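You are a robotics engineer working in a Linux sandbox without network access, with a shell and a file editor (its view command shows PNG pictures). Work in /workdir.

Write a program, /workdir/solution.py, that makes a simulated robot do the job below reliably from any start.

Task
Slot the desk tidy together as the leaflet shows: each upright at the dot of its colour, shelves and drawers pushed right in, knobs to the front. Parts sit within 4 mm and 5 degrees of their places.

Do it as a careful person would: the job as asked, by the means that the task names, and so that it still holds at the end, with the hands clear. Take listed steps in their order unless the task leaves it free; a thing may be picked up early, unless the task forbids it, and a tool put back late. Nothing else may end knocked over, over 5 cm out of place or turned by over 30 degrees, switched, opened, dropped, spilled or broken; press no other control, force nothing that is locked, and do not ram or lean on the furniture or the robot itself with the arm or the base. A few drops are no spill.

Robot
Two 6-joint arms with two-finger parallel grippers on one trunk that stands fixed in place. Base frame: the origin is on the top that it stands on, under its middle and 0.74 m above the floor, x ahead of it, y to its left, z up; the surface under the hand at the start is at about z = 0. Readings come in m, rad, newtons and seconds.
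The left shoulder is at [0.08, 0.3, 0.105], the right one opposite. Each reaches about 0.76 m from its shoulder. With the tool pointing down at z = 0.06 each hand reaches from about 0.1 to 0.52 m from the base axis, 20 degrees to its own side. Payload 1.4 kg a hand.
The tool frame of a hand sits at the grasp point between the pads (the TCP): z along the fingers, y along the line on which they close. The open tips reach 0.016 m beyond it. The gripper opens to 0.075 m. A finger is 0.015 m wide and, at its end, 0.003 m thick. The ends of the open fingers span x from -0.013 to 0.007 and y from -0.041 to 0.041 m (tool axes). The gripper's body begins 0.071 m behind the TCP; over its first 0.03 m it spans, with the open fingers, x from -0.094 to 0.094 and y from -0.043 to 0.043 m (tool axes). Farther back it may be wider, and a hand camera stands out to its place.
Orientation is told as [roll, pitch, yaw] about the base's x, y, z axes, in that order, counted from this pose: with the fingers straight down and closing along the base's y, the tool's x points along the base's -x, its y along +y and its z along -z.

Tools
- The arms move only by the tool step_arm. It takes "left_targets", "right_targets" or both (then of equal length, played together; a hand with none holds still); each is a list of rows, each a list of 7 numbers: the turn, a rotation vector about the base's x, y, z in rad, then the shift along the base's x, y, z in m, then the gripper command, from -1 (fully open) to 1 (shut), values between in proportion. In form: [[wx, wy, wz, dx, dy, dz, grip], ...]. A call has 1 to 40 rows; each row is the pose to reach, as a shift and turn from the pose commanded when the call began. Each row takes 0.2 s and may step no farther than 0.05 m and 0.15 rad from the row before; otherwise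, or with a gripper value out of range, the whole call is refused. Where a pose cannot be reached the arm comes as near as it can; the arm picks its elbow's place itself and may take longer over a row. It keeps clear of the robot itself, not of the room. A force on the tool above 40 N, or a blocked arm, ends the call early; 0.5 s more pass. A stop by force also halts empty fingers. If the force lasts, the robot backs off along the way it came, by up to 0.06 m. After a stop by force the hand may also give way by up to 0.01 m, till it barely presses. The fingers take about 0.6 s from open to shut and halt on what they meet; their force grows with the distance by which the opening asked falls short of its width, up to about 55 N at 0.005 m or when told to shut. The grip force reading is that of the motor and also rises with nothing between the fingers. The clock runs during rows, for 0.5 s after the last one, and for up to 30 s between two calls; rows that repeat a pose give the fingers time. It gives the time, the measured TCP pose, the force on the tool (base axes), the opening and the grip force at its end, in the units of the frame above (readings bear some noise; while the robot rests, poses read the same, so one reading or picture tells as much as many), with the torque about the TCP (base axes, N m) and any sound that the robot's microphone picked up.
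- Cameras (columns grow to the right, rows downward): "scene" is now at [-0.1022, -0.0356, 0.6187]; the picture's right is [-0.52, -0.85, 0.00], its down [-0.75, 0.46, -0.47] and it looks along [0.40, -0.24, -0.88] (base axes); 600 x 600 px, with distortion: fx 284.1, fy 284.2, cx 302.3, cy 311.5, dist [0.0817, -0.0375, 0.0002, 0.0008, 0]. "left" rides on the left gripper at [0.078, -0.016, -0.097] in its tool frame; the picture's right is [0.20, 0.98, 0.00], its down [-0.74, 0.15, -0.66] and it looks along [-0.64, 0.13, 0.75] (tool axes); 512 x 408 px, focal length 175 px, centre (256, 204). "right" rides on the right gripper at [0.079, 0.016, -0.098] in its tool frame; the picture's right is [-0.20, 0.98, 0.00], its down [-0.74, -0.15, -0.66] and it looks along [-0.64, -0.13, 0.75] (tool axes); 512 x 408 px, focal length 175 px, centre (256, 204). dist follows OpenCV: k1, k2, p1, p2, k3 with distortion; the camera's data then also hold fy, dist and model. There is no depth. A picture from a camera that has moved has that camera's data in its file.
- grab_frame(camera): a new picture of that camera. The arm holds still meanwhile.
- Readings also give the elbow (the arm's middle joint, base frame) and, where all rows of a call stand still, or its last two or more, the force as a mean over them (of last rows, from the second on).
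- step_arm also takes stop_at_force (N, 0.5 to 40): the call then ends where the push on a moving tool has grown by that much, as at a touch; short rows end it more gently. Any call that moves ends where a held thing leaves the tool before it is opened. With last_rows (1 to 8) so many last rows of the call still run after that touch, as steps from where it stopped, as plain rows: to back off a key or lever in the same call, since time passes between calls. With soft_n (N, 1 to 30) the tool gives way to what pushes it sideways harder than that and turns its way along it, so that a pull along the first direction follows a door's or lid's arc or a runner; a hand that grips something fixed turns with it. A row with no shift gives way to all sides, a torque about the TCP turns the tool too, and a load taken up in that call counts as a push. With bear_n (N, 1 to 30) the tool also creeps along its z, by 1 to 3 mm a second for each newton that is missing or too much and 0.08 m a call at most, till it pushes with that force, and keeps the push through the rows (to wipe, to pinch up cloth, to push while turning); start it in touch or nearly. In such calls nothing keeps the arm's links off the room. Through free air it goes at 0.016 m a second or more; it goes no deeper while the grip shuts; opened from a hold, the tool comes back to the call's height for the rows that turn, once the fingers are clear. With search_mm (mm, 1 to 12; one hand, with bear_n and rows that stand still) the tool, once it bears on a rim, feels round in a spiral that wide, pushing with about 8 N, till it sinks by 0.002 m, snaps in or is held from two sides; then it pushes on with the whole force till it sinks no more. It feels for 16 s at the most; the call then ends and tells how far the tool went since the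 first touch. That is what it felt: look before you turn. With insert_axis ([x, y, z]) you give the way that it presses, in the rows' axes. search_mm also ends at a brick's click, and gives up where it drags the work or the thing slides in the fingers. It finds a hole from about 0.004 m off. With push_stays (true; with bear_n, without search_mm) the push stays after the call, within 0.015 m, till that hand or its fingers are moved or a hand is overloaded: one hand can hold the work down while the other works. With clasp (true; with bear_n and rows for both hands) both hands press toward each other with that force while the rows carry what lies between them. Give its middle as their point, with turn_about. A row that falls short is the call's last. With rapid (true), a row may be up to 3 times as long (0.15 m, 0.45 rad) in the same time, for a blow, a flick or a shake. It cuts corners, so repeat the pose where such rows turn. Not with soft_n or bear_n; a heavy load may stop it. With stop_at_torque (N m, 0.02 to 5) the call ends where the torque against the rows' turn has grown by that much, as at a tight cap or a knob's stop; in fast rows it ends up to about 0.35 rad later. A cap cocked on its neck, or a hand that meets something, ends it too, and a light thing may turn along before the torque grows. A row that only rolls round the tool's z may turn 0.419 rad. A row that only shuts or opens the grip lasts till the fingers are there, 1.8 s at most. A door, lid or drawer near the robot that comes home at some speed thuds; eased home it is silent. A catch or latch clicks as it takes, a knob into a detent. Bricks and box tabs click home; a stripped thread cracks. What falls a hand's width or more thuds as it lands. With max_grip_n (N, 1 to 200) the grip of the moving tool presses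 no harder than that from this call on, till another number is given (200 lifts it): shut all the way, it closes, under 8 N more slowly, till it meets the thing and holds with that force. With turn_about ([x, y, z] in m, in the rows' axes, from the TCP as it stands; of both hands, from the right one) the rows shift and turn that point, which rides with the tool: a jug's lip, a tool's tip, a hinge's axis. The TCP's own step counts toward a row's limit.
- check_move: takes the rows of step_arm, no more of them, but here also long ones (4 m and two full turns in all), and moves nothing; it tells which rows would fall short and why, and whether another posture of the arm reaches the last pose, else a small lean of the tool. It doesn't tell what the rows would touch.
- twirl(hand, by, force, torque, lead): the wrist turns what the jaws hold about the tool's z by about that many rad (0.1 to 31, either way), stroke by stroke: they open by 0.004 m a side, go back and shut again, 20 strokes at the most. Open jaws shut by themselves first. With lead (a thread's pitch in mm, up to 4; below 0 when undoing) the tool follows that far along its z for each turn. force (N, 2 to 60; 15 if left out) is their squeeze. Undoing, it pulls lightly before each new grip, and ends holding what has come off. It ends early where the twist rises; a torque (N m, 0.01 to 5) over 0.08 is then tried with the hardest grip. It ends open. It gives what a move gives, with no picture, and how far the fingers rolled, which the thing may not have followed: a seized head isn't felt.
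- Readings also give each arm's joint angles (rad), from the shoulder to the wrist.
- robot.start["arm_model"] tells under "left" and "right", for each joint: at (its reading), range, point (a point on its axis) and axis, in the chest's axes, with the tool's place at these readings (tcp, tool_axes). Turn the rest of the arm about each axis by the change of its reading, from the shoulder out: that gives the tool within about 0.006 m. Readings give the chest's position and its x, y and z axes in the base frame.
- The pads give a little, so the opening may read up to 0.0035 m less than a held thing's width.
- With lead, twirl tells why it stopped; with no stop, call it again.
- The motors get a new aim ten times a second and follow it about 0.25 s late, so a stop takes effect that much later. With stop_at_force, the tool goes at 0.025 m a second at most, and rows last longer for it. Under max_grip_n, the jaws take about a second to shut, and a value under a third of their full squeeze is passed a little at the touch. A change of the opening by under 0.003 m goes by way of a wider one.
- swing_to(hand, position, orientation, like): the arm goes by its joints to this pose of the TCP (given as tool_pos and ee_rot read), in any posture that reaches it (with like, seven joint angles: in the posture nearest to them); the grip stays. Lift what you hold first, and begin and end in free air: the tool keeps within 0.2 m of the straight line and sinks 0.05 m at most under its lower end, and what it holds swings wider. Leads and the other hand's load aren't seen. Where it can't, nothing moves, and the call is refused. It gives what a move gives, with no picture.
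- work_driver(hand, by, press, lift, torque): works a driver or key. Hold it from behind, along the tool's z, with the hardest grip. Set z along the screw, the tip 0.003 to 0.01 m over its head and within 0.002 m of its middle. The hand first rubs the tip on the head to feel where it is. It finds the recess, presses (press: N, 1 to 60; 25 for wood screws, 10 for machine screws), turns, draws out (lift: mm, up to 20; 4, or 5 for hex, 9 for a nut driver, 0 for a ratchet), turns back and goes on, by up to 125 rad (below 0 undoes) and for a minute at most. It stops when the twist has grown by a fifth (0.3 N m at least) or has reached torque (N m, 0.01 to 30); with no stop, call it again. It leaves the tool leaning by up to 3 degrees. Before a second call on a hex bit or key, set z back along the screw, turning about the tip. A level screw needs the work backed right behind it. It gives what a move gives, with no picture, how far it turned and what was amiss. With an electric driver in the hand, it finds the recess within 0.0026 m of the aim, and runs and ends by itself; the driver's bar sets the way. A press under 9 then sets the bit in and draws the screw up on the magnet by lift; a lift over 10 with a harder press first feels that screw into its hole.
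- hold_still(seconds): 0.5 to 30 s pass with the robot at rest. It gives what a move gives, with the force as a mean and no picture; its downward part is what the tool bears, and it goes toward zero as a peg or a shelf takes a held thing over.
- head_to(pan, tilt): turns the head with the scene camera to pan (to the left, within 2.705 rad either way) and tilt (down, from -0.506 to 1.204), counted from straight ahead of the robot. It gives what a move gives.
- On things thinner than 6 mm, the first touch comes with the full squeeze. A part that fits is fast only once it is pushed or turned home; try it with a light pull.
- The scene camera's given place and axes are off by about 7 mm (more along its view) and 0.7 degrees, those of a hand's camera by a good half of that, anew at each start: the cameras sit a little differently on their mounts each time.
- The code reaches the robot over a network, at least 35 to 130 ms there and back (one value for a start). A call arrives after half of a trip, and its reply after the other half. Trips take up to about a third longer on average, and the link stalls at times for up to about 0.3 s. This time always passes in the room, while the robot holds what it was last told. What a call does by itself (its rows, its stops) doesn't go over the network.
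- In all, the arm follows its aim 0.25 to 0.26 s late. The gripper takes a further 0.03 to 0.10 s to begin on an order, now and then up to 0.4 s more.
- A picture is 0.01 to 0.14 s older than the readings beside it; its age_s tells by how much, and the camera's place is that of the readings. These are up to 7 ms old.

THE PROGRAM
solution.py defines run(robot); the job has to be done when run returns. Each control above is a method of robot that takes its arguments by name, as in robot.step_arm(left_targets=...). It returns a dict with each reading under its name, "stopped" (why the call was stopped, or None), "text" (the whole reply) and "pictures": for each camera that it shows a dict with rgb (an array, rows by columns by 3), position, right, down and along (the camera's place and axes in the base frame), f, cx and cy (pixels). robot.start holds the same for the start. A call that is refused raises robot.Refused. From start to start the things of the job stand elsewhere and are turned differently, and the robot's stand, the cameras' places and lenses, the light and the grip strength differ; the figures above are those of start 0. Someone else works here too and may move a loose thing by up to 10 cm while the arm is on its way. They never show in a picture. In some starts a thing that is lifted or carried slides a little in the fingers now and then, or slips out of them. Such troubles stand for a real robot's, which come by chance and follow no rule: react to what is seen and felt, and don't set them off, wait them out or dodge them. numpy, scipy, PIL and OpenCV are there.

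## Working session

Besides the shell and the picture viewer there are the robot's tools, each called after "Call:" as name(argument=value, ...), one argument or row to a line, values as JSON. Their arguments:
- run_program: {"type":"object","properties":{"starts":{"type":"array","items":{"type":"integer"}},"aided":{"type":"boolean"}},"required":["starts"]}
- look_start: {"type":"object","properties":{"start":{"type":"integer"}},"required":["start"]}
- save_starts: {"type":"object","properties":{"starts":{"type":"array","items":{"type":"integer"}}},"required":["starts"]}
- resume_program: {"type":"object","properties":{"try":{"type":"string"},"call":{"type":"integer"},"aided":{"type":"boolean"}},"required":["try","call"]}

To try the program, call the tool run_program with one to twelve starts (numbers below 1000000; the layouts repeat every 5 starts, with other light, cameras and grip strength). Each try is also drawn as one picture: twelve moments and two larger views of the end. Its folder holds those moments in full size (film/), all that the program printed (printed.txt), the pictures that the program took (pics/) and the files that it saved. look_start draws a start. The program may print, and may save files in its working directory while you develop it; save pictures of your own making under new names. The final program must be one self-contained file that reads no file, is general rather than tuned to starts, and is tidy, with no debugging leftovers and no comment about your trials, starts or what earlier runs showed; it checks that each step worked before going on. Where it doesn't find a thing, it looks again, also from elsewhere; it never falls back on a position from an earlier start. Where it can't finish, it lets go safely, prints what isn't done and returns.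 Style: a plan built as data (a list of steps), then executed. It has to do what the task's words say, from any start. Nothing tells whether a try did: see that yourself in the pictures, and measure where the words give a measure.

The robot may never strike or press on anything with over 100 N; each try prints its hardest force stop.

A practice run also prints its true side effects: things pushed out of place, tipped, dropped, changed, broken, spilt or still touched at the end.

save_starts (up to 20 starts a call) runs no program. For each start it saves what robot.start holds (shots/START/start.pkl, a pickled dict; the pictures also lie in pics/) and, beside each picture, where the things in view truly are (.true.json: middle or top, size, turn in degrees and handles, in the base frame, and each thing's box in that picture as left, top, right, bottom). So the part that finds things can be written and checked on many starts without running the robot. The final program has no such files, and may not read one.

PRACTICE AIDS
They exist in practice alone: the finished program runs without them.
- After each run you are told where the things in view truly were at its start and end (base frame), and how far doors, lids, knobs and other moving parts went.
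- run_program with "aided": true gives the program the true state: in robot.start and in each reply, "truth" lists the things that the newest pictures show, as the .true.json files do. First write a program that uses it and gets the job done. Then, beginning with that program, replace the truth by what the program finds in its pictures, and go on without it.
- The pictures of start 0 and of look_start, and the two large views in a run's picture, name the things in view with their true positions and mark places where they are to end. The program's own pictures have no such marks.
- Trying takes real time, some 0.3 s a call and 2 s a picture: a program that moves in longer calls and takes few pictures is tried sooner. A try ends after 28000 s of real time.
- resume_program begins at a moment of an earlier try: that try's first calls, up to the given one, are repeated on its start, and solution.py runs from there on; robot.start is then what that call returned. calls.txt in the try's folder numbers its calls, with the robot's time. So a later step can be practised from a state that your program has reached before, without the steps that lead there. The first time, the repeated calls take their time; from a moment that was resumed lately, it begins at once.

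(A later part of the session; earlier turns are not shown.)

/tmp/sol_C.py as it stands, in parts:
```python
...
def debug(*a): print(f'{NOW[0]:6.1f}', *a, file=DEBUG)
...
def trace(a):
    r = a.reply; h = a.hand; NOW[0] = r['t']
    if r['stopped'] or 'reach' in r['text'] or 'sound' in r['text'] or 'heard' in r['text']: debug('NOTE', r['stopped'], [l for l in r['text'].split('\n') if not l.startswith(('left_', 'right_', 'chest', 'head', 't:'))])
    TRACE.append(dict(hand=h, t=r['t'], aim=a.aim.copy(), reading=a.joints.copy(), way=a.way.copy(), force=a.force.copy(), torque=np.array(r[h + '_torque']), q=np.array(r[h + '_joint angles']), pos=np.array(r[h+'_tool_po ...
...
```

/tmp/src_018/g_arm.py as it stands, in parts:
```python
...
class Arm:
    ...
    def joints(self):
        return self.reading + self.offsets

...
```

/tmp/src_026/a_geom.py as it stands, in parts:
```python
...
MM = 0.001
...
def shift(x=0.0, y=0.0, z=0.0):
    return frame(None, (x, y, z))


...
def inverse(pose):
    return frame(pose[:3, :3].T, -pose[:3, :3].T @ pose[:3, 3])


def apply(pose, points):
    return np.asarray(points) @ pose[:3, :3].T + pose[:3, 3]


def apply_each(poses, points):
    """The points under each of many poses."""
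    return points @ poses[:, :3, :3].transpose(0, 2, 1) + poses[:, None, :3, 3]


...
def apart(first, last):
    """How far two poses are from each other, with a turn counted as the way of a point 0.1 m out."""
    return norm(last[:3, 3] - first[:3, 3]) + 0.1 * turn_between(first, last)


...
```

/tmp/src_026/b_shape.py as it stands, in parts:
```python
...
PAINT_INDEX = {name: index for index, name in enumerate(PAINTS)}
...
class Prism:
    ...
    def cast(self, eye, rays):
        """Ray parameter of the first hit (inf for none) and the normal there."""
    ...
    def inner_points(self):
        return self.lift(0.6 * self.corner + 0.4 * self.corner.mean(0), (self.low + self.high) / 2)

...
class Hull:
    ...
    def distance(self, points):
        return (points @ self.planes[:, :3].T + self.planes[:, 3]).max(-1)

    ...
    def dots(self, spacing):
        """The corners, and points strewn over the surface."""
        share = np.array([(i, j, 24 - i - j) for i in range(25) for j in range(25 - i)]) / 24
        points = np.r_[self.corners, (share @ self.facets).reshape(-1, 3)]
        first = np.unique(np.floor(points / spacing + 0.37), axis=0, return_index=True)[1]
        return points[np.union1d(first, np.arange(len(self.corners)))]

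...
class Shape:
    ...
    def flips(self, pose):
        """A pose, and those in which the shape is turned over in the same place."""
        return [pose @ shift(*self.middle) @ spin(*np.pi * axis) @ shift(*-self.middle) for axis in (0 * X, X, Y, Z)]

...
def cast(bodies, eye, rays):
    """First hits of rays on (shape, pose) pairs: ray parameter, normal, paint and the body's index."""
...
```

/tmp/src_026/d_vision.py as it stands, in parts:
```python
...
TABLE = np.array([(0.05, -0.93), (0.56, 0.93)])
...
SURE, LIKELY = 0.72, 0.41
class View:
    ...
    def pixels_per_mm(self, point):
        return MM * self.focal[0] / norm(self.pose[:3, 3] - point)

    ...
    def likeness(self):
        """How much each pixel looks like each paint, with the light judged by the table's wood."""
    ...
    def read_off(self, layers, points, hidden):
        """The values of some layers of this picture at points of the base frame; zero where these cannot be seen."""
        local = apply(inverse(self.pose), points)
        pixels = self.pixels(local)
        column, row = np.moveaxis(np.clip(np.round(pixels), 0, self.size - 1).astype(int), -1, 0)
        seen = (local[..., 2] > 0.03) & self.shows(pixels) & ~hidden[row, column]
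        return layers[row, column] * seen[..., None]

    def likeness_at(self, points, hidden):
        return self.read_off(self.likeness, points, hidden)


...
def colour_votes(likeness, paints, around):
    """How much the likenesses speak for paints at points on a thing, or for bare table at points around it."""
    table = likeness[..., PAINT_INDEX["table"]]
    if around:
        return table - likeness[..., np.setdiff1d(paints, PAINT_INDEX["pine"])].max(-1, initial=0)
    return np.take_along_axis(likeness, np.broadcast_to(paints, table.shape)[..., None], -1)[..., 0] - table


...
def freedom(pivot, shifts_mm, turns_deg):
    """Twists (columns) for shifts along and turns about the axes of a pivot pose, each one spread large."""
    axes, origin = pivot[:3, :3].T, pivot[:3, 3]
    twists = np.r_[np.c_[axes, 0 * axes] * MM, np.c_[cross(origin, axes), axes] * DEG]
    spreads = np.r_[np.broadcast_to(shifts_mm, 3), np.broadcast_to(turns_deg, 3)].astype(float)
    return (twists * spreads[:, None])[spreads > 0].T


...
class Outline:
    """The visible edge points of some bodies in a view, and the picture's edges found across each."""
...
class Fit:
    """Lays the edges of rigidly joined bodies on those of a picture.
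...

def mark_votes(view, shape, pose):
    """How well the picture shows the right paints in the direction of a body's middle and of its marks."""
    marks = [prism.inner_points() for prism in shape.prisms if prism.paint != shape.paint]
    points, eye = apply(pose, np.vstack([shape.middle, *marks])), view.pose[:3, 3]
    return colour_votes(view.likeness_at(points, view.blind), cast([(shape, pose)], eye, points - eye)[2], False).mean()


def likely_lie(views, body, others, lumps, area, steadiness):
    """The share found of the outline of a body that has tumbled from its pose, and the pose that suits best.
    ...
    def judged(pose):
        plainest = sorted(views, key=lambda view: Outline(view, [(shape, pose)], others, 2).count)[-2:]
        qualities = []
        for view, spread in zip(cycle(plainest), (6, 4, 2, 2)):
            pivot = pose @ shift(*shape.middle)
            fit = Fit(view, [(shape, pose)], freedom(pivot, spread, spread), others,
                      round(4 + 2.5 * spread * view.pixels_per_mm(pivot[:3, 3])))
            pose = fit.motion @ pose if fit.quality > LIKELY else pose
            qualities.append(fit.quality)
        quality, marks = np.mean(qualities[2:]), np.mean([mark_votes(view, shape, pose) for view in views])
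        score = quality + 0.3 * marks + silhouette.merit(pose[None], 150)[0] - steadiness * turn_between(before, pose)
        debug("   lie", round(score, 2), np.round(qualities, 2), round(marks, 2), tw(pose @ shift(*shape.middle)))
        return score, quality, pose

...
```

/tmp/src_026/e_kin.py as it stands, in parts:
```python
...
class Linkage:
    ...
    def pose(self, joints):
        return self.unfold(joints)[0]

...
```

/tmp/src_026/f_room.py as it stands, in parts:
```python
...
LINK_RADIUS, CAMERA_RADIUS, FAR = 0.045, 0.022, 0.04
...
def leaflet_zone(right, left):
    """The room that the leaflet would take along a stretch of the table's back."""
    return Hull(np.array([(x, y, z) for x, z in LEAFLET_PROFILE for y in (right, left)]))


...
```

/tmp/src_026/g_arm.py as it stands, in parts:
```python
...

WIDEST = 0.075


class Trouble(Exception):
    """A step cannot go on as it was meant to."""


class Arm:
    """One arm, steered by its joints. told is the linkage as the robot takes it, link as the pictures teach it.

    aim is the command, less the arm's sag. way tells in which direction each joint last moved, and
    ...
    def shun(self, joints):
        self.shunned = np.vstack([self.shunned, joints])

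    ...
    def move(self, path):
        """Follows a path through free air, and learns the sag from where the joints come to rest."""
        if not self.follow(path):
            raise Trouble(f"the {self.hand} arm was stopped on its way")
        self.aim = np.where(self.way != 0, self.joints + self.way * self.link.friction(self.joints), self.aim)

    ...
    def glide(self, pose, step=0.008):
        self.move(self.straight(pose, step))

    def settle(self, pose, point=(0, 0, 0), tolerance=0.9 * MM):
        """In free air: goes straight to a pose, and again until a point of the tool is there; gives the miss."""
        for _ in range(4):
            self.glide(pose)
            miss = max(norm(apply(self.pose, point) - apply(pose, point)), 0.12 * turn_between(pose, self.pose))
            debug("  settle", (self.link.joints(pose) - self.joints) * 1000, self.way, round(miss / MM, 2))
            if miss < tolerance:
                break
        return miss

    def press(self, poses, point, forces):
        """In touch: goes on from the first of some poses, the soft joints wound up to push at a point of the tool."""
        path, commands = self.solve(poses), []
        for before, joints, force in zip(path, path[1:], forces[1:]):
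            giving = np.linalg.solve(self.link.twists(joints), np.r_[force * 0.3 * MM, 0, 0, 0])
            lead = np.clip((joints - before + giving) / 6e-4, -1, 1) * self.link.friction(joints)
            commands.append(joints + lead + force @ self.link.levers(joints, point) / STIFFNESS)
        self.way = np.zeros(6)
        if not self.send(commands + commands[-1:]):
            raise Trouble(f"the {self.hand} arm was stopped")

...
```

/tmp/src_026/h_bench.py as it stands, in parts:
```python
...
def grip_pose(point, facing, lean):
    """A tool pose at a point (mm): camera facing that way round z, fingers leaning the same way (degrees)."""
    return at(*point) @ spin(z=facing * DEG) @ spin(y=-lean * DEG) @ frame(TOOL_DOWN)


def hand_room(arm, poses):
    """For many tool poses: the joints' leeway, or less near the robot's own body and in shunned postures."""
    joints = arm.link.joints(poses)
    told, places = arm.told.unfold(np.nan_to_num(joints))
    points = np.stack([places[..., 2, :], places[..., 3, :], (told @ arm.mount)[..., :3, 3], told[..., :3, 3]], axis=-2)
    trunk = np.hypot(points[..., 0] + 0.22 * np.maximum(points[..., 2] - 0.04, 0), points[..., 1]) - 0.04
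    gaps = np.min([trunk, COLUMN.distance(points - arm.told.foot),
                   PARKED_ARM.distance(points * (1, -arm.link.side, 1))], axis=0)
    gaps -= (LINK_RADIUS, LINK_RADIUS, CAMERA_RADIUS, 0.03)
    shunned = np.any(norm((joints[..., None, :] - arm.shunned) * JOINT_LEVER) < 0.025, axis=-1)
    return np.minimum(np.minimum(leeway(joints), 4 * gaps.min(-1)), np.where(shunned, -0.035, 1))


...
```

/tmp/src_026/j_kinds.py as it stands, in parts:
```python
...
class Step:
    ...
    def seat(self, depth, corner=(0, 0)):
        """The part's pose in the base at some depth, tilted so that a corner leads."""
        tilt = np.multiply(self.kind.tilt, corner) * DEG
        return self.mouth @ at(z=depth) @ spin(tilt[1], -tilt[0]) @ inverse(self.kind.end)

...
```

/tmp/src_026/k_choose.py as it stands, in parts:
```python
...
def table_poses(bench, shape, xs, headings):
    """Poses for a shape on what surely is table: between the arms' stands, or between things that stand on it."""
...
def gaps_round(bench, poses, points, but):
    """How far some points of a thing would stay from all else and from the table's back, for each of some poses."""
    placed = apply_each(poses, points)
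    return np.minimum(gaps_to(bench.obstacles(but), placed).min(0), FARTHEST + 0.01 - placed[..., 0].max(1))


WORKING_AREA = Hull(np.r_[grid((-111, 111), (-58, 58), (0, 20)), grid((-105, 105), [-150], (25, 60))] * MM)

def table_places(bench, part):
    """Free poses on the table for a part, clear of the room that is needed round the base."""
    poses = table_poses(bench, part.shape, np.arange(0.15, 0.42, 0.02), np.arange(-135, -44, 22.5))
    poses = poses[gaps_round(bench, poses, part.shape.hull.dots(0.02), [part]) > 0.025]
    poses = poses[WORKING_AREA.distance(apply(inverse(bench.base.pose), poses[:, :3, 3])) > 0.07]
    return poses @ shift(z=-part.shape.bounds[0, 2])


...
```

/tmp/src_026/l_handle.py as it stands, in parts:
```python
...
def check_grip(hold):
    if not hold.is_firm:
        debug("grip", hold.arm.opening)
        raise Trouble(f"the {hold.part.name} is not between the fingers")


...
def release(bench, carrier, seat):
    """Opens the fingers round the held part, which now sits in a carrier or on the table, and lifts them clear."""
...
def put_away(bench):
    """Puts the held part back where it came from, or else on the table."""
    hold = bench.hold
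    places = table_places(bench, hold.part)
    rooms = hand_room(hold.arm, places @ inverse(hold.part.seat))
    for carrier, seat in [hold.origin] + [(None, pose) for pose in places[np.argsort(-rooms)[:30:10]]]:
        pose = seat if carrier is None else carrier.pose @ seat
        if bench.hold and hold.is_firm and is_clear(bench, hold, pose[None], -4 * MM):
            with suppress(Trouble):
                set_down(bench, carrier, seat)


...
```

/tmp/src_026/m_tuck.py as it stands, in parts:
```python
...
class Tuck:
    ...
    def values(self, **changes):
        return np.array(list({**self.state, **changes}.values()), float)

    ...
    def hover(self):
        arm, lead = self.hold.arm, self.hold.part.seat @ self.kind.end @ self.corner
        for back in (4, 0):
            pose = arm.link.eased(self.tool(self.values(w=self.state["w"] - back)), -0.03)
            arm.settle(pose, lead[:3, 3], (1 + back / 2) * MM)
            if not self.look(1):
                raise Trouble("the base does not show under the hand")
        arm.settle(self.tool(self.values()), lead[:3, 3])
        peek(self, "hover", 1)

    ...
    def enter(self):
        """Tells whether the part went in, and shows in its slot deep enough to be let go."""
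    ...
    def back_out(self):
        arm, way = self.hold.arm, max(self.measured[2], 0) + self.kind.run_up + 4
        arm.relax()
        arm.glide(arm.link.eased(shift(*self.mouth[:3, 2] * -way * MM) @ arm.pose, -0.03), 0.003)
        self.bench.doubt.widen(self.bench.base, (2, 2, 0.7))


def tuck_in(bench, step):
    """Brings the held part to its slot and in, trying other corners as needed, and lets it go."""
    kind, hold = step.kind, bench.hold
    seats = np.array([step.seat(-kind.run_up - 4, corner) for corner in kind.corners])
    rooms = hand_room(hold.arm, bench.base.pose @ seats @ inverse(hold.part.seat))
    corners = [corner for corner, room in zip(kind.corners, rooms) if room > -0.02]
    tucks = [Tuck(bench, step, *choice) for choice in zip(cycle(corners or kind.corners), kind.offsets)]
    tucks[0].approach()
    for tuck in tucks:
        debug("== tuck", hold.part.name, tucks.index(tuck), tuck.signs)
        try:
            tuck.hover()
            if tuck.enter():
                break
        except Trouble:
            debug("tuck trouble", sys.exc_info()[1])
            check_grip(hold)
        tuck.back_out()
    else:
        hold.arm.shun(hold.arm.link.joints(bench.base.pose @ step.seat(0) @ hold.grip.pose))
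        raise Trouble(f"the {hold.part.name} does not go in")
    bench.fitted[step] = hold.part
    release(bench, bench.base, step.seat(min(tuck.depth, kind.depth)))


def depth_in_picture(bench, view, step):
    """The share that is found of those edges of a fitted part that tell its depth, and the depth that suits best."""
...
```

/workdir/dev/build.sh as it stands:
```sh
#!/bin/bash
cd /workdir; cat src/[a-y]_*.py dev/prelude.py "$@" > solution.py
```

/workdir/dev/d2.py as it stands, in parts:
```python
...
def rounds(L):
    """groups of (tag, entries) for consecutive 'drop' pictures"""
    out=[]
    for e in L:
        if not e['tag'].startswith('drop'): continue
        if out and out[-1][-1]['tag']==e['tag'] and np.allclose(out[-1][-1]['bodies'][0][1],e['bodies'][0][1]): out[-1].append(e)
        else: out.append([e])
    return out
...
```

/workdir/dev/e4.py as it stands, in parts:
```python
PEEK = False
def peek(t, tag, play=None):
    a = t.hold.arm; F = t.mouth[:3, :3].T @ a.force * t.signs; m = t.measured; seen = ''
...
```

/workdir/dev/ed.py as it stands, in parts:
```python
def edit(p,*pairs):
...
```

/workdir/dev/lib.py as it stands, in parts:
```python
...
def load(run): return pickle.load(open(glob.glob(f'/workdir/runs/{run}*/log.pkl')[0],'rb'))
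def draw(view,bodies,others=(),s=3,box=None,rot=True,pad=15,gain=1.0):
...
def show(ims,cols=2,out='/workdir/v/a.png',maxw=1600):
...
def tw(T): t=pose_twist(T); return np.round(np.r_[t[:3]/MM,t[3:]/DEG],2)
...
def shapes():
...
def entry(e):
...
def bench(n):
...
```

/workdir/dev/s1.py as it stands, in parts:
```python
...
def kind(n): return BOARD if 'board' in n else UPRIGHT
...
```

View /workdir/v/a.png

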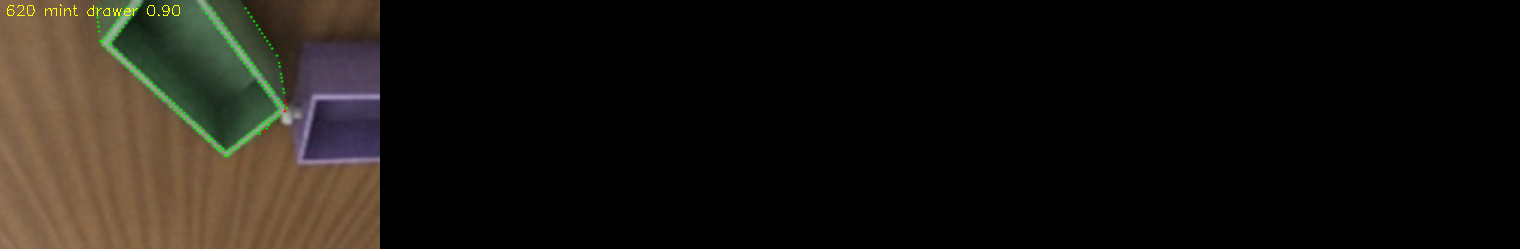

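View /workdir/v/b.png

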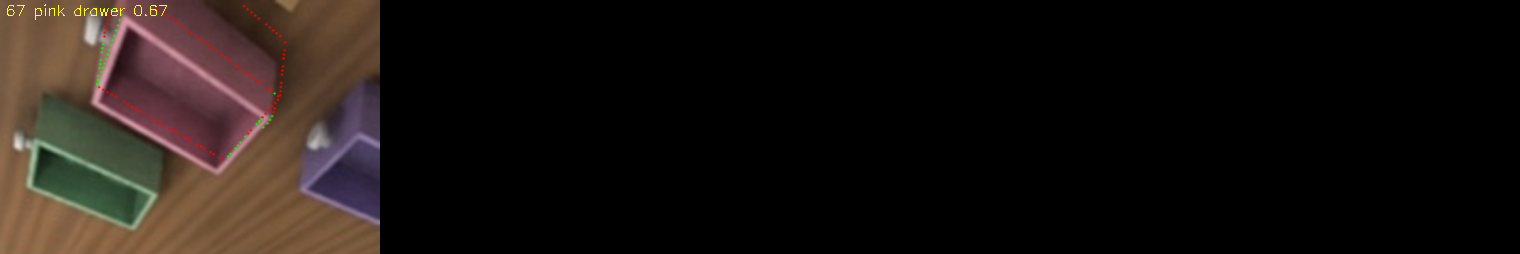

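```bash
cd /workdir/dev; cat > p_tmp.py <<'E'
from ed import edit
edit('src/d_vision.py',
('''def mark_votes(view, shape, pose):
    """How well the picture shows the right paints in the direction of a body's middle and of its marks."""
    marks = [prism.inner_points() for prism in shape.prisms if prism.paint != shape.paint]
    points, eye = apply(pose, np.vstack([shape.middle, *marks])), view.pose[:3, 3]
    return colour_votes(view.likeness_at(points, view.blind), cast([(shape, pose)], eye, points - eye)[2], False).mean()
''','''def mark_votes(view, body, others):
    """From -1 to 1: whether a body's marks show in a picture about where they should; hidden ones tell nothing."""
    (shape, pose), eye, votes = body, view.pose[:3, 3], []
    for mark in shape.prisms:
        if mark.paint != shape.paint:
            points = apply(pose, mark.inner_points())
            _, _, paint, owner = cast([body, *others], eye, points - eye)
            size = 3 + 2 * round(3 * view.pixels_per_mm(points[0]))
            near = cv2.dilate(view.likeness[..., mark.paint], np.ones((size, size)))[..., None]
            votes += list(view.read_off(2 * near - 1, points, view.blind)[:, 0] * (paint == mark.paint) * (owner == 0))
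    return np.mean(votes or 0)
'''),
('''        quality, marks = np.mean(qualities[2:]), np.mean([mark_votes(view, shape, pose) for view in views])
''','''        quality, marks = np.mean(qualities[2:]), np.mean([mark_votes(view, (shape, pose), others) for view in views])
'''))
E
python3 p_tmp.py; python3 d2.py 026_start7@pink@v | cut -c1-150 | tail -5;  python3 d2.py 026_start20@mint@v | cut -c1-150 | tail -5; cat d2.sh
```

```text
   lie 0.92 [0.7  0.7  0.69 0.7 ] 0.4 [ 222.71 -283.39   22.43  127.66  125.64   -1.83]
   lie 0.82 [0.73 0.74 0.73 0.74] -0.09 [ 234.85 -283.92   21.71   -0.78    1.06   89.02]
   lie 0.85 [0.96 0.6  0.96 0.41] -0.08 [ 222.69 -277.39   15.85   -1.42   -0.13  -90.75]
   lie 0.77 [0.69 0.66 0.68 0.66] -0.05 [ 234.71 -283.62   22.34  125.5  -127.4     1.42]
026_start7 drop pink drawer 1509 3 4.3 s 0.7 [ 222.71 -283.39   22.43  127.66  125.64   -1.83] low 4.1
   lie 1.12 [0.95 0.92 0.95 0.92] 0.0 [ 346.66 -665.47   16.26   -0.46   -0.46 -134.66]
   lie 0.98 [0.87 0.9  0.88 0.87] 0.0 [ 352.08 -673.85   17.37  -69.08  165.96   -0.46]
   lie 0.99 [0.93 0.9  0.92 0.9 ] 0.0 [ 346.7  -665.51   16.32  165.57   69.26   -0.46]
   lie 0.99 [0.9  0.91 0.9  0.91] -0.02 [ 352.   -673.78   17.4    -0.33   -0.23   45.25]
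026_start20 drop mint drawer 1887 3 3.8 s 0.93 [ 346.66 -665.47   16.26   -0.46   -0.46 -134.66] low -1.6
export OMP_NUM_THREADS=1 OPENBLAS_NUM_THREADS=1; cd /workdir/dev
(OUT=/workdir/v/a.png python3 d2.py 023_start2 023_start6 023_start0 > /tmp/o1.txt 2>&1 &  OUT=/workdir/v/b.png python3 d2.py 024_start3 024_start4 024_start6 024_start0 > /tmp/o2.txt 2>&1; wait); cat /tmp/o1.txt /tmp/o2.txt
```

```bash
cd /workdir/dev; cat > d3.py <<'E'
# usage: d3.py tag part(0/1) ; results to /tmp/lie_tag_part.pkl
from lib import *
import lib, os
from d2 import rounds
tag,part=sys.argv[1],int(sys.argv[2]); lib.debug=lambda *a:None
if len(sys.argv)>3: exec(open(sys.argv[3]).read(),vars(lib))
runs=sorted(os.path.basename(r) for r in glob.glob('/workdir/runs/02[56]*'))
out={}
for run in runs[part::2]:
    try: L=pickle.load(open(f'/workdir/runs/{run}/log.pkl','rb'))
    except Exception: continue
    for G in rounds(L):
        if any(k in G[0]['tag'] for k in ('board',)) : continue
        G=G[:3]
        E=[entry(e) for e in G]; views=[e[0] for e in E]; shape,pose=E[0][1][0]; others=[o for o in E[0][2] if o[1][2,3]>-0.1]
        c=np.mean([v.pose[:2,3]+0.15*v.pose[:2,2] for v in views],axis=0)
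        lumps=[apply(p,s.hull.corners) for s,p in others if s.paint!=PAINT_INDEX["pine"]]+[leaflet_zone(y,y+.1).corners for y in np.arange(-1,1,.1) if shape.paint==0]
        q,p=lib.likely_lie(views,(shape,pose),others,lumps,np.clip(c+[[-0.22],[0.22]],*TABLE),0.2 if 'base' in G[0]['tag'] else 0.03)
        out[run,G[0]['tag'][5:],round(G[0]['t'])]=(q,p)
pickle.dump(out,open(f'/tmp/lie_{tag}_{part}.pkl','wb'))
E
python3 - <<'E'
s=open('/tmp/src_026/d_vision.py').read()
open('/tmp/old_lie.py','w').write(s[s.index('def mark_votes'):])
E
cat > p_tmp.py <<'E'
from ed import edit
edit('src/d_vision.py',
('''        qualities = []
        for view, spread in zip(cycle(plainest), (6, 4, 2, 2)):
            pivot = pose @ shift(*shape.middle)
            fit = Fit(view, [(shape, pose)], freedom(pivot, spread, spread), others,
                      round(4 + 2.5 * spread * view.pixels_per_mm(pivot[:3, 3])))
            pose = fit.motion @ pose if fit.quality > LIKELY else pose
            qualities.append(fit.quality)
        quality, marks = np.mean(qualities[2:]), np.mean([mark_votes(view, (shape, pose), others) for view in views])
''','''        qualities = []
        for view, spread in zip(cycle(plainest), (6, 6, 5, 5)):
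            pivot = pose @ shift(*shape.middle)
            fit = Fit(view, [(shape, pose)], freedom(pivot, spread, spread / 2), others,
                      round(4 + 2.5 * spread * view.pixels_per_mm(pivot[:3, 3])))
            pose = fit.motion @ pose if fit.quality > LIKELY else pose
            qualities.append(fit.quality)
        quality, marks = np.mean(qualities[2:]), np.mean([mark_votes(view, (shape, pose), others) for view in views])
'''))
E
python3 p_tmp.py; python3 d2.py 026_start7@pink@v | cut -c1-150 | tail -5
export OMP_NUM_THREADS=1 OPENBLAS_NUM_THREADS=1; time (python3 d3.py old 0 /tmp/old_lie.py & python3 d3.py old 1 /tmp/old_lie.py; wait)
```

```text
   lie 1.18 [0.96 0.75 0.96 0.75] 0.41 [ 222.85 -283.66   21.82   -1.05   -0.76  -90.94]
   lie 0.78 [0.69 0.66 0.68 0.66] -0.05 [ 234.73 -283.63   22.3   125.52 -127.41    1.42]
   lie 0.92 [0.7  0.69 0.7  0.7 ] 0.4 [ 222.73 -283.43   22.36  127.65  125.64   -1.75]
   lie 0.82 [0.73 0.74 0.73 0.74] -0.09 [ 234.86 -283.93   21.7    -0.78    1.04   89.04]
026_start7 drop pink drawer 1509 3 4.3 s 0.86 [ 222.85 -283.66   21.82   -1.05   -0.76  -90.94] low 3.7
real	2m57.723s
user	5m13.323s
sys	0m9.435s
```

```bash
cd /workdir/dev; export OMP_NUM_THREADS=1 OPENBLAS_NUM_THREADS=1; (python3 d3.py new 0 & python3 d3.py new 1; wait); cat > d4.py <<'E'
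from lib import *
from d2 import rounds
A,B=[{k:v for p in (0,1) for k,v in pickle.load(open(f'/tmp/lie_{t}_{p}.pkl','rb')).items()} for t in sys.argv[1:3]]
S=shapes(); ims=[]; same=0; logs={}
for k in sorted(A):
    (qa,pa),(qb,pb)=A[k],B[k]; sh=S[k[1]]; m=shift(*sh.middle)
    cands=sh.flips(pb) if 'shelf' in k[1] else [pb]
    d=min(apart(pa@m,c@m) for c in cands)
    if d<0.025 or max(qa,qb)<0.5: same+=1; continue
    print(k,round(qa,2),tw(pa@m),round(qb,2),tw(pb@m))
    if k[0] not in logs: logs={k[0]:pickle.load(open(f'/workdir/runs/{k[0]}/log.pkl','rb'))}
    G=[g for g in rounds(logs[k[0]]) if round(g[0]['t'])==k[2] and k[1] in g[0]['tag']][0][:3]
    E=[entry(e) for e in G]; others=[o for o in E[0][2] if o[1][2,3]>-0.1]
    v=max([e[0] for e in E],key=lambda v:Outline(v,[(sh,pb)],others,2).count)
    for q,p in (A[k],B[k]):
        im=draw(v,[(sh,p)],others,s=3,rot=False,pad=30); kk=260/max(im.shape[:2]); im=cv2.resize(im,None,fx=kk,fy=kk,interpolation=cv2.INTER_AREA); cv2.putText(im,k[0][2:3]+k[0][9:]+' '+k[1][:8]+' %d %.2f'%(k[2],q),(5,15),0,.45,(0,255,255)); ims.append(im)
print(same,'same; mean q',np.mean([v[0] for v in A.values()]),np.mean([v[0] for v in B.values()]))
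if ims: show(ims,6,maxw=1600)
E
python3 d4.py old new | cut -c1-200
```

```text
('025_start3', 'panda rail', 570) 0.9 [411.09 309.81  22.56  71.02 -65.95 -66.17] 0.89 [411.1  309.8   22.52 -67.04 -72.28  72.59]
('025_start4', 'lemon panel', 833) 0.76 [327.62 355.57  26.75 102.13  11.86  16.66] 0.83 [326.82 358.79  20.16  81.86 -60.67 -57.68]
('025_start4', 'panda rail', 627) 0.83 [441.37 236.82  45.53   6.5   -4.85 102.59] 0.83 [441.77 236.17  46.36   4.87   5.84 -77.34]
('025_start7', 'panda rail', 585) 0.81 [433.37 305.34  52.29  -0.46  -0.11  91.84] 0.81 [433.44 305.33  52.18   0.09  -0.48 -88.17]
('025_start9', 'panda rail', 728) 0.77 [460.38 257.1   47.95   5.82  -6.47 100.23] 0.77 [460.37 257.09  47.96   6.14   5.59 -79.46]
('026_start20', 'mint drawer', 1887) 0.9 [ 355.18 -673.83   16.36   -0.3     0.38   45.3 ] 0.93 [ 346.68 -665.58   16.14   -0.46   -0.55 -134.61]
('026_start6', 'shelf 2', 1127) 0.61 [496.77 213.33  12.37 122.04 119.58  -3.56] 0.46 [490.85 197.49  17.22  -9.67  11.97 178.68]
('026_start7', 'pink drawer', 1509) 0.73 [ 234.85 -283.92   21.72   -0.78    1.06   89.03] 0.86 [ 222.85 -283.65   21.83   -1.06   -0.76  -90.95]
('026_start7', 'purple drawer', 2194) 0.88 [ 357.68 -193.04   15.96 -127.62  126.82   -0.05] 0.9 [ 345.83 -192.97   15.47    0.14   -0.05  -89.66]
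68 same; mean q 0.7615035520107736 0.7634182407990503
```

View /workdir/v/a.png

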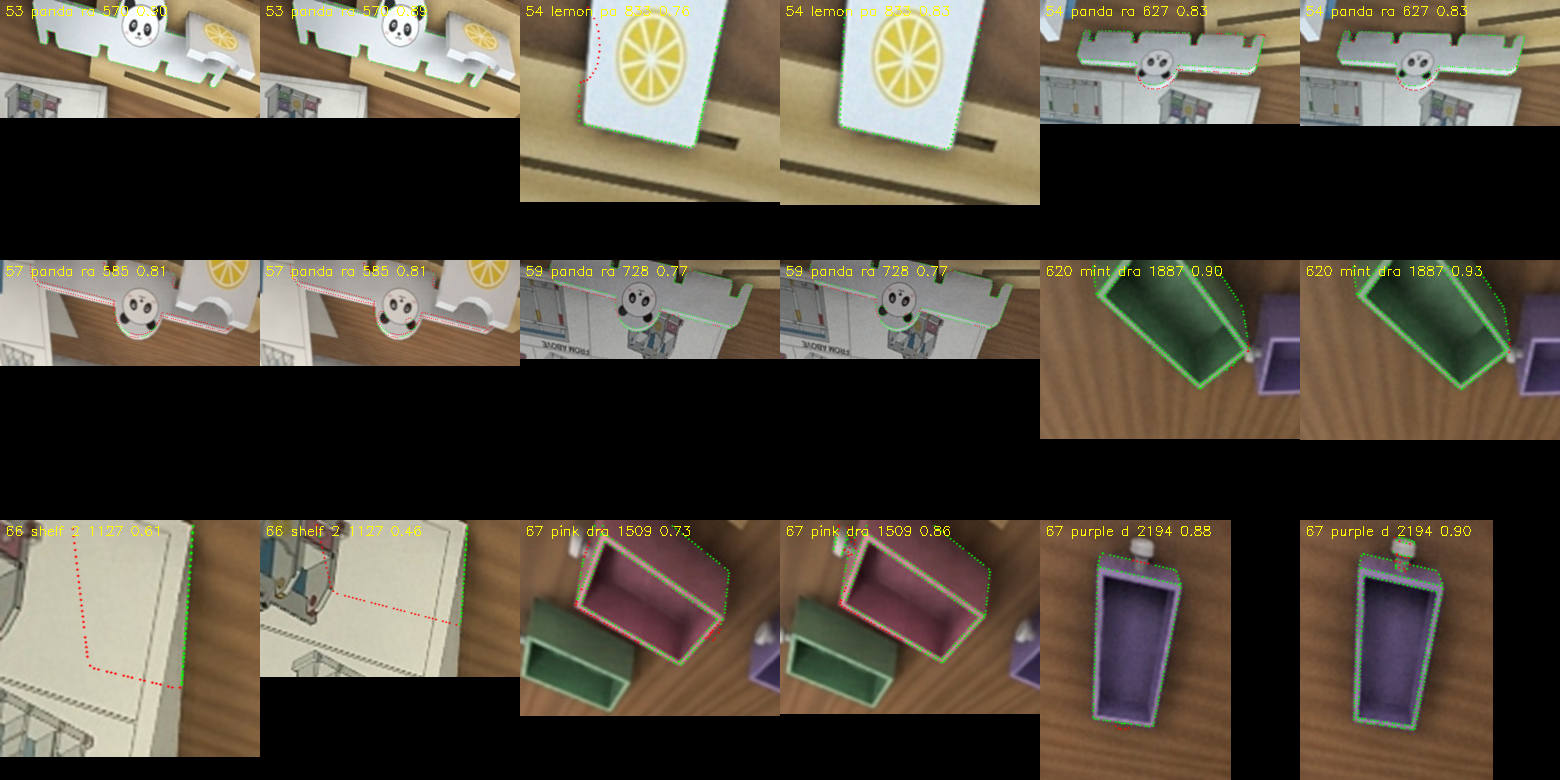

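```bash
cd /workdir/dev; cat > p_tmp.py <<'E'
from ed import edit
edit('src/h_bench.py',
('''    points = np.stack([places[..., 2, :], places[..., 3, :], (told @ arm.mount)[..., :3, 3], told[..., :3, 3]], axis=-2)
    trunk = np.hypot(points[..., 0] + 0.22 * np.maximum(points[..., 2] - 0.04, 0), points[..., 1]) - 0.04
''','''    ends = [pose[..., :3, 3] for pose in (told @ arm.mount, poses @ arm.mount, told)]
    points = np.stack([places[..., 2, :], places[..., 3, :], *ends], axis=-2)
    x, y, z = np.moveaxis(points, -1, 0)
    trunk = np.hypot(x + 0.22 * np.maximum(z - 0.04, 0), y) - np.interp(z, (0.1, 0.13), (0.062, 0.04))
'''),
('''    gaps -= (LINK_RADIUS, LINK_RADIUS, CAMERA_RADIUS, 0.03)
''','''    gaps -= (LINK_RADIUS, LINK_RADIUS, CAMERA_RADIUS, CAMERA_RADIUS, 0.03)
'''))
edit('src/g_arm.py',
('''    """A step cannot go on as it was meant to."""
''','''    """A step cannot go on as it was meant to."""


class Blocked(Trouble):
    """An arm has met something that does not give way."""
'''),
('''            raise Trouble(f"the {self.hand} arm was stopped on its way")''','''            raise Blocked(f"the {self.hand} arm was stopped on its way")'''),
('''            raise Trouble(f"the {self.hand} arm was stopped")''','''            raise Blocked(f"the {self.hand} arm was stopped")'''),
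('''        for _ in range(4):
            self.glide(pose)
''','''        for try_number in range(4):
            self.glide(pose)
'''),
('''            if miss < tolerance:
                break
''','''            if miss < tolerance or (try_number and miss > BLOCKED):
                break
'''),
('''WIDEST = 0.075
''','''WIDEST, BLOCKED = 0.075, 0.01
'''))
edit('src/m_tuck.py',
('''            arm.settle(pose, lead[:3, 3], (1 + back / 2) * MM)
''','''            if arm.settle(pose, lead[:3, 3], (1 + back / 2) * MM) > BLOCKED:
                raise Blocked(f"the {arm.hand} arm does not get to the slot")
'''),
('''            if tuck.enter():
                break
        except Trouble:
            debug("tuck trouble", sys.exc_info()[1])
            check_grip(hold)
        tuck.back_out()
    else:
        hold.arm.shun(hold.arm.link.joints(bench.base.pose @ step.seat(0) @ hold.grip.pose))
        raise Trouble(f"the {hold.part.name} does not go in")
    bench.fitted[step] = hold.part
    release(bench, bench.base, step.seat(min(tuck.depth, kind.depth)))
''','''            if tuck.enter():
                bench.fitted[step] = hold.part
                return release(bench, bench.base, step.seat(min(tuck.depth, kind.depth)))
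        except Blocked:
            debug("tuck blocked", sys.exc_info()[1])
            tuck.back_out()
            break
        except Trouble:
            debug("tuck trouble", sys.exc_info()[1])
            check_grip(hold)
        tuck.back_out()
    hold.arm.shun(hold.arm.link.joints(bench.base.pose @ step.seat(0) @ hold.grip.pose))
    raise Trouble(f"the {hold.part.name} does not go in")
'''))
E
python3 p_tmp.py; sed -n '/^def tuck_in/,/^def depth_in/p' ../src/m_tuck.py; cat stubs.sh rnd.sh rs.sh
```

```text
def tuck_in(bench, step):
    """Brings the held part to its slot and in, trying other corners as needed, and lets it go."""
    kind, hold = step.kind, bench.hold
    seats = np.array([step.seat(-kind.run_up - 4, corner) for corner in kind.corners])
    rooms = hand_room(hold.arm, bench.base.pose @ seats @ inverse(hold.part.seat))
    corners = [corner for corner, room in zip(kind.corners, rooms) if room > -0.02]
    tucks = [Tuck(bench, step, *choice) for choice in zip(cycle(corners or kind.corners), kind.offsets)]
    tucks[0].approach()
    for tuck in tucks:
        debug("== tuck", hold.part.name, tucks.index(tuck), tuck.signs)
        try:
            tuck.hover()
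            if tuck.enter():
                bench.fitted[step] = hold.part
                return release(bench, bench.base, step.seat(min(tuck.depth, kind.depth)))
        except Blocked:
            debug("tuck blocked", sys.exc_info()[1])
            tuck.back_out()
            break
        except Trouble:
            debug("tuck trouble", sys.exc_info()[1])
            check_grip(hold)
        tuck.back_out()
    hold.arm.shun(hold.arm.link.joints(bench.base.pose @ step.seat(0) @ hold.grip.pose))
    raise Trouble(f"the {hold.part.name} does not go in")


def depth_in_picture(bench, view, step):
#!/bin/bash
cd /workdir/dev
echo "${STARTS:-0 6 2 3 4}" | tr ' ' '\n' | OMP_NUM_THREADS=1 OPENBLAS_NUM_THREADS=1 xargs -P2 -I{} sh -c "python3 stub.py {} $* > /tmp/s{}.txt 2>&1"
for n in ${STARTS:-0 6 2 3 4}; do echo "--- $n: poses tried $(grep -c 'base pose' /tmp/s$n.txt)"; grep "base pose" /tmp/s$n.txt | tail -1 | cut -c1-170; grep -E "Stopped|cpu|Error|File|together|route failed" /tmp/s$n.txt | cut -c1-150 | tail -5; done
#!/bin/bash
# rnd.sh first last : whole job, kinematic, on random layouts
export OMP_NUM_THREADS=1 OPENBLAS_NUM_THREADS=1 RND=1; mkdir -p /tmp/r; cd /workdir/dev; cp ../solution.py /tmp/r/solution.py; export SOL=/tmp/r/solution.py
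for s in ${SEEDS:-$(seq $1 $2)}; do if [ $((s%4)) = 0 ]; then echo 0 $s -0.4; elif [ $((s%8)) = 1 ]; then echo 3 $s -0.2; elif [ $((s%16)) = 7 ]; then echo 3 $s 0.15; else echo 3 $s 0; fi; done | xargs -P${P:-2} -L1 sh -c 'python3 stub.py $0 $1 $2 > /tmp/r/$1.txt 2>&1'
#!/bin/bash
n=0; for f in $(find /tmp/r -name '*.txt' -newer /tmp/r/solution.py | sort -V); do r=$(grep -E 'Stopped|together|Error' $f | tail -1 | cut -c1-110); n=$((n+1)); case "$r" in *together*) ;; *) echo "$(basename $f .txt) $r";; esac; done; echo "of $n"
```

```bash
cd /workdir/dev; cat > p_tmp.py <<'E'
from ed import edit
edit('src/m_tuck.py',
('''    for tuck in tucks:
        debug("== tuck", hold.part.name, tucks.index(tuck), tuck.signs)
''','''    while tucks:
        tuck = tucks.pop(0)
        debug("== tuck", hold.part.name, 7 - len(tucks), tuck.signs)
'''),
('''                bench.fitted[step] = hold.part
                return release(bench, bench.base, step.seat(min(tuck.depth, kind.depth)))
        except Blocked:
            debug("tuck blocked", sys.exc_info()[1])
            tuck.back_out()
            break
''','''                break
        except Blocked:
            debug("tuck blocked", sys.exc_info()[1])
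            tucks.clear()
'''),
('''    hold.arm.shun(hold.arm.link.joints(bench.base.pose @ step.seat(0) @ hold.grip.pose))
    raise Trouble(f"the {hold.part.name} does not go in")
''','''    else:
        hold.arm.shun(hold.arm.link.joints(bench.base.pose @ step.seat(0) @ hold.grip.pose))
        raise Trouble(f"the {hold.part.name} does not go in")
    bench.fitted[step] = hold.part
    release(bench, bench.base, step.seat(min(tuck.depth, kind.depth)))
'''))
E
python3 p_tmp.py; cd ..; dev/build.sh dev/e4.py; time dev/stubs.sh
```

```text
--- 0: poses tried 2
  32.4 base pose [ 310.   -371.22   -0.     -0.     -0.   -172.5 ] 0.011 [0.23 0.23 0.23 0.25 0.16 0.22 0.23 0.25 0.21 0.16 0.25 0.09 0.09]
The desk tidy is together.
cpu 29.731378316879272 sim 1121.6000000000013 looks 149 calls 413
--- 6: poses tried 1
  41.0 base pose [340.    89.84  -0.     0.     0.   -75.  ] 0.011 [0.17 0.12 0.23 0.23 0.23 0.16 0.14 0.16 0.16 0.15 0.11 0.2  0.25]
The desk tidy is together.
cpu 27.76005530357361 sim 1245.4000000000015 looks 154 calls 441
--- 2: poses tried 1
  42.0 base pose [370.    87.84  -0.     0.     0.   -90.  ] 0.032 [0.12 0.14 0.15 0.23 0.23 0.09 0.13 0.21 0.21 0.21 0.08 0.11 0.22]
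The desk tidy is together.
cpu 26.206251859664917 sim 1118.6000000000026 looks 159 calls 425
--- 3: poses tried 1
  41.8 base pose [265.   156.89  -0.     0.     0.   -15.  ] 0.029 [0.18 0.12 0.13 0.23 0.23 0.2  0.2  0.08 0.08 0.08 0.13 0.16 0.25]
The desk tidy is together.
cpu 24.92532467842102 sim 1175.6000000000026 looks 164 calls 445
--- 4: poses tried 1
  43.4 base pose [370.   -30.87  -0.     0.     0.   -90.  ] 0.016 [0.13 0.23 0.11 0.24 0.22 0.13 0.24 0.25 0.25 0.25 0.13 0.25 0.25]
The desk tidy is together.
cpu 32.48772835731506 sim 1278.0000000000027 looks 154 calls 433
real	1m27.526s
user	2m20.664s
sys	0m1.190s
```

```bash
cd /workdir; grep -h "base pose" runs/022_start{85,51,47,48,49}/debug.txt | cut -c1-150; grep -n "STEP 2" runs/026_start11/debug.txt; sed -n '/STEP 2 /,$p' runs/026_start11/debug.txt | grep -v "find \|learn \|offsets\|lie \|settle\|candidate" | cut -c1-200 | tail -50
```

```text
 129.7 base pose [ 325.   -372.99    0.     -0.     -0.   -172.5 ] 0.012 [0.23 0.23 0.24 0.25 0.23 0.23 0.25 0.24 0.23 0.18 0.25 0.09 0.14]
 102.5 base pose [295.    89.98   0.     0.     0.   -67.5 ] 0.02 [0.18 0.11 0.23 0.25 0.25 0.18 0.19 0.09 0.16 0.08 0.08 0.1  0.16]
  49.6 base pose [340.    91.49   0.     0.     0.   -75.  ] 0.011 [0.17 0.13 0.17 0.22 0.24 0.16 0.19 0.19 0.19 0.19 0.11 0.11 0.22]
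  49.7 base pose [325.   157.83   0.     0.     0.   -37.5 ] 0.012 [0.19 0.21 0.13 0.23 0.23 0.21 0.19 0.13 0.23 0.16 0.12 0.16 0.25]
  51.6 base pose [370.   -30.72   0.     0.     0.   -82.5 ] 0.018 [0.15 0.23 0.12 0.2  0.25 0.23 0.25 0.25 0.22 0.17 0.15 0.25 0.25]
2608:2217.5 STEP 2 stand the back board in the base 
2284.0 locate short holder 0.13 [ 329.86 -103.4    -3.07    0.18   -0.38   23.18]
2284.0 locate mint drawer 0.0 [0. 0. 0. 0. 0. 0.]
2284.0 zones [array([-1.05, -0.25]), array([-0.25,  0.31]), array([0.75, 1.03])]
2284.0 hold stand the back board in the base back board left 4 14
2284.0 handover back board right [237.36 -77.38 174.74 -43.51  23.32  39.6 ] grip [-90.19   0.    87.81   0.    45.     0.  ] 6
2284.0 handover back board left [290.5  -27.06 255.2  -53.95   3.74  57.4 ] grip [  83.85    0.    114.13 -176.54   -0.     35.12] 6
2288.4 travel left 0.025 2 0.64 [ 0.53 -0.63  3.04 -0.26  2.36  1.88]
2295.2   refit back board 0.65 170 [ 1.1   1.41  0.43 -0.02  0.17  0.38]
2295.2   refit back board 0.65 170 [ 6.02  1.82  4.36  0.31 -3.38  0.43]
2295.2   refit back board 0.69 174 [11.68  2.06  6.92  0.25 -4.49  0.52]
2296.7   refit back board 0.68 183 [ 0.39  0.01 -0.97 -0.12 -0.31  0.18]
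2296.7   refit back board 0.68 183 [ 0.39 -0.03 -2.11 -0.08 -0.78  0.18]
2296.7   refit back board 0.67 183 [ 0.15 -0.05 -2.71 -0.07 -0.86  0.18]
2304.7 gripped back board [-0.57 -1.27  0.63 -0.09  0.02 -0.05] 0.0053
2307.6   held back board 0.89 139 [-0.21 -0.26 -1.17  0.07 -0.57  0.01]
2307.6   held back board 0.89 139 [ 0.78 -0.01 -2.78 -0.01  0.05  0.07]
2307.6 travel left 0.025 4 0.93 [ 0.28 -0.37  1.82  1.04  0.6  -1.48]
2320.6   held back board 0.75 135 [-0.09 -0.38 -1.05  0.32 -0.45  0.42]
2320.6   held back board 0.76 136 [ 1.15 -0.05 -3.1   0.21  0.31  0.5 ]
2320.6 hold stand the back board in the base back board left 4 14
2320.6 handover back board right [237.36 -77.38 174.74 -43.51  23.32  39.6 ] grip [-90.19   0.    87.81   0.    45.     0.  ] 6
2322.3 travel right 0.025 2 0.43 [ 0.19 -1.16  2.49 -0.28  0.38 -0.16]
2327.1   refit back board 0.66 57 [ 0.56 -0.42 -0.44 -0.53 -0.14  0.24]
2327.1   refit back board 0.82 46 [ 5.28  0.33 -2.32  0.23  1.71  1.05]
2328.9   refit back board 0.75 51 [ 1.75  0.18 -0.88 -0.2   0.5  -0.88]
2333.3 hold stand the back board in the base back board left 12 14
2333.3 handover back board right [ 302.05 -101.57   99.34  -33.43   21.54   26.4 ] grip [-92.13   0.    94.15   0.    67.5    0.  ] 6
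2333.3 travel right 0.025 3 0.48 [ 1.36 -0.84  1.87  0.63  1.78 -0.51]
2339.7   refit back board 0.37 90 [ 0.19 -3.52 -1.1   0.27 -0.79 -0.03]
2339.7   refit back board 0.6 88 [ 5.51 -5.09 -3.71 -0.89 -1.27 -0.24]
2339.7   refit back board 0.63 89 [10.38 -5.48 -3.91 -0.76 -0.16 -0.11]
2341.3   refit back board 0.45 103 [ 0.32  0.76 -0.54  0.36 -0.33  0.06]
2341.3   refit back board 0.54 116 [-0.68 -3.31 -3.39 -0.61  1.47  1.47]
2341.3   refit back board 0.39 125 [-4.03 -2.54  5.61 -0.29  1.47  1.47]
2350.3 gripped back board [-2.47 -2.01 -3.55  0.77 -0.1  -0.51] 0.0056
2357.3   held back board 0.22 173 [-0.32  0.56 -0.14  0.35 -0.25  0.95]
2357.3   held back board 0.38 183 [ 2.16  0.38 -4.38 -0.07 -3.52  0.54]
2357.3   held back board 0.39 183 [ 2.01  0.13 -5.33  0.05 -4.18  0.72]
2357.3 TROUBLE the back board does not show in the hand
2357.3 travel left 0.025 2 0.71 [-0.3  -0.87  1.9  -0.5   1.57  0.  ]
2364.5 travel right 0.025 2 0.66 [-0.3  -0.87  1.9  -0.5   1.57  0.  ]
2371.1 locate short holder 0.13 [ 329.36 -102.14   -0.49   -0.09    0.1    23.54]
2371.1 locate mint drawer 0.0 [0. 0. 0. 0. 0. 0.]
2371.1 zones [array([-1.05, -0.25]), array([-0.25,  0.31]), array([0.75, 1.03])]
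2371.1 TROUBLE no hand can bring the back board to its place
2371.1 travel right 0.025 2 0.08 [-0.3  -0.87  1.9  -0.5   1.57  0.  ]
2374.9 locate short holder 0.13 [ 329.29 -102.43   -0.95    0.25    0.03   23.27]
2374.9 locate mint drawer 0.0 [0. 0. 0. 0. 0. 0.]
2374.9 zones [array([-1.05, -0.25]), array([-0.25,  0.31]), array([0.75, 1.03])]
2374.9 FAILED no hand can bring the back board to its place
```

```bash
cd /workdir/dev; cat > p_tmp.py <<'E'
from ed import edit
edit('src/k_choose.py',
('''def table_places(bench, part):
    """Free poses on the table for a part, clear of the room that is needed round the base."""
    poses = table_poses(bench, part.shape, np.arange(0.15, 0.42, 0.02), np.arange(-135, -44, 22.5))
    poses = poses[gaps_round(bench, poses, part.shape.hull.dots(0.02), [part]) > 0.025]
    poses = poses[WORKING_AREA.distance(apply(inverse(bench.base.pose), poses[:, :3, 3])) > 0.07]
    return poses @ shift(z=-part.shape.bounds[0, 2])
''','''def table_places(bench, part, lie=np.eye(4)):
    """Free poses on the table for a part that lies in some way, clear of the room that is needed round the base."""
    poses = table_poses(bench, part.shape, np.arange(0.15, 0.42, 0.02), np.arange(-135, -44, 22.5)) @ lie
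    poses[:, 2, 3] -= apply_each(poses, part.shape.hull.corners)[..., 2].min(1)
    poses = poses[gaps_round(bench, poses, part.shape.hull.dots(0.02), [part]) > 0.025]
    return poses[WORKING_AREA.distance(apply(inverse(bench.base.pose), poses[:, :3, 3])) > 0.07]
'''))
edit('src/l_handle.py',
('''    """Puts the held part back where it came from, or else on the table."""
    hold = bench.hold
    places = table_places(bench, hold.part)
    rooms = hand_room(hold.arm, places @ inverse(hold.part.seat))
    for carrier, seat in [hold.origin] + [(None, pose) for pose in places[np.argsort(-rooms)[:30:10]]]:
''','''    """Puts the held part back where it came from, or else on the table: upright, or as it hangs from the hand."""
    hold, choices = bench.hold, [bench.hold.origin]
    for carrier, lie in ((None, np.eye(4)), (Ground, grip_pose((0, 0, 0), 90, 0) @ hold.part.seat)):
        places = table_places(bench, hold.part, lie)
        rooms = hand_room(hold.arm, places @ inverse(hold.part.seat))
        choices += [(carrier, pose) for pose in places[np.argsort(-rooms)[:30:10]]]
    for carrier, seat in choices:
'''))
E
python3 p_tmp.py; sed -n 1670,1684p ../runs/026_start0/debug.txt | cut -c1-200; python3 - <<'E'
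import pickle,numpy as np
np.set_printoptions(precision=3,suppress=True,linewidth=170)
for e in pickle.load(open('/workdir/runs/026_start0/trace.pkl','rb')):
    if 1455<e['t']<1472: print(round(e['t'],1),e['hand'],e['reading'],e['pos'],e['force'])
E
```

```text
1447.7   offsets [-1.21 -6.01 11.71 -0.3  -0.49 -0.4 ] place [ 466.56 -690.67  -84.41] seen [0. 0. 0. 0. 0. 0.]
1447.7 zones [array([-1.05, -0.87]), array([-0.65, -0.13]), array([0.35, 1.03])]
1447.7 hold push in the upper right shelf shelf 3 right 2 72
1447.7 stopover shelf 3 left [392.42 -15.96  20.    -0.    -0.   -92.25]
1450.7 travel left 0.025 3 0.86 [0.65 0.26 1.78 1.15 1.79 1.79]
1461.7   refit shelf 3 0.97 128 [-2.57 -0.79 -1.59  0.65  0.19 -0.1 ]
1463.4   refit shelf 3 0.87 128 [ 0.6   0.42 -0.34  0.06  0.03  0.  ]
1464.4   settle [  2.5    9.9    4.84   7.2  -14.84   4.97] [-1.  1.  1. -1. -1. -1.] 6.59
1465.4   settle [ -8.12   3.48   4.49  -1.72 -13.46  -3.32] [ 1.  1.  1.  1. -1.  1.] 2.62
1466.4   settle [ -6.16   2.74   2.96   3.3  -13.98   4.1 ] [-1.  1.  1. -1. -1. -1.] 2.41
1467.3   settle [ -5.33   2.49   2.85   0.58 -12.29   2.2 ] [-1.  1.  1.  1. -1.  1.] 1.89
1468.7 NOTE stopped in row 4 (left hand): the force on the tool passed its limit at 40 N (the readings are from after the stop); the commanded pose is now the measured one ["left joints allow a turn a
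1468.7 TROUBLE the left arm was stopped on its way
1468.7 travel left 0.025 3 0.98 [-0.3  -0.87  1.9  -0.5   1.57  0.  ]
1480.8 find head base 0.64 1150 [-1.61  1.07  1.65  0.17  0.26  0.27]
1459.7 left [0.622 0.124 1.69  1.203 1.832 1.721] [0.338 0.101 0.123] [-2.2  2.1 -2. ]
1461.7 left [0.646 0.258 1.768 1.158 1.794 1.798] [0.323 0.095 0.061] [-0.7  0.4  1.1]
1463.4 left [0.667 0.279 1.849 1.058 1.813 1.802] [0.32  0.094 0.034] [-1.4  0.5  3.2]
1464.4 left [0.661 0.279 1.856 1.034 1.82  1.794] [0.324 0.094 0.032] [-1.6 -1.8  9. ]
1465.4 left [0.672 0.286 1.857 1.043 1.818 1.802] [0.32  0.093 0.03 ] [-1.6  0.   6.7]
1466.4 left [0.67  0.287 1.858 1.038 1.819 1.795] [0.32  0.093 0.03 ] [-1.5 -2.6  8.9]
1467.3 left [0.669 0.287 1.858 1.04  1.817 1.797] [0.32  0.093 0.03 ] [-1.8 -2.8 11.7]
1468.7 left [0.659 0.303 1.885 1.006 1.777 1.801] [0.317 0.092 0.018] [-0.4  0.5  4.1]
```

```bash
cd /workdir; dev/build.sh dev/e4.py; time (SEEDS="31 46 59 76 88 101 102 103 104 105 106 107 108 109 110 111 112 113 114 115 116 117 118 119" dev/rnd.sh); dev/rs.sh
```

```text
Still running in the background as job /tmp/bash_jobs.1000/13de5dc4db69 (pid 21671).
```

```bash
cd /workdir; dev/rs.sh; ps aux | grep stub.py | grep -v grep | awk '{print $10,$12,$13,$14,$15}'
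```

```text
59 Stopped: the lemon panel does not go in. Not done: slide the lemon panel down the middle; push in the left she
76 
88 
of 5
0:00 -P2 -L1 sh -c
0:00 -c python3 stub.py $0
15:25 stub.py 0 76 -0.4
0:00 -c python3 stub.py $0
15:09 stub.py 0 88 -0.4
```

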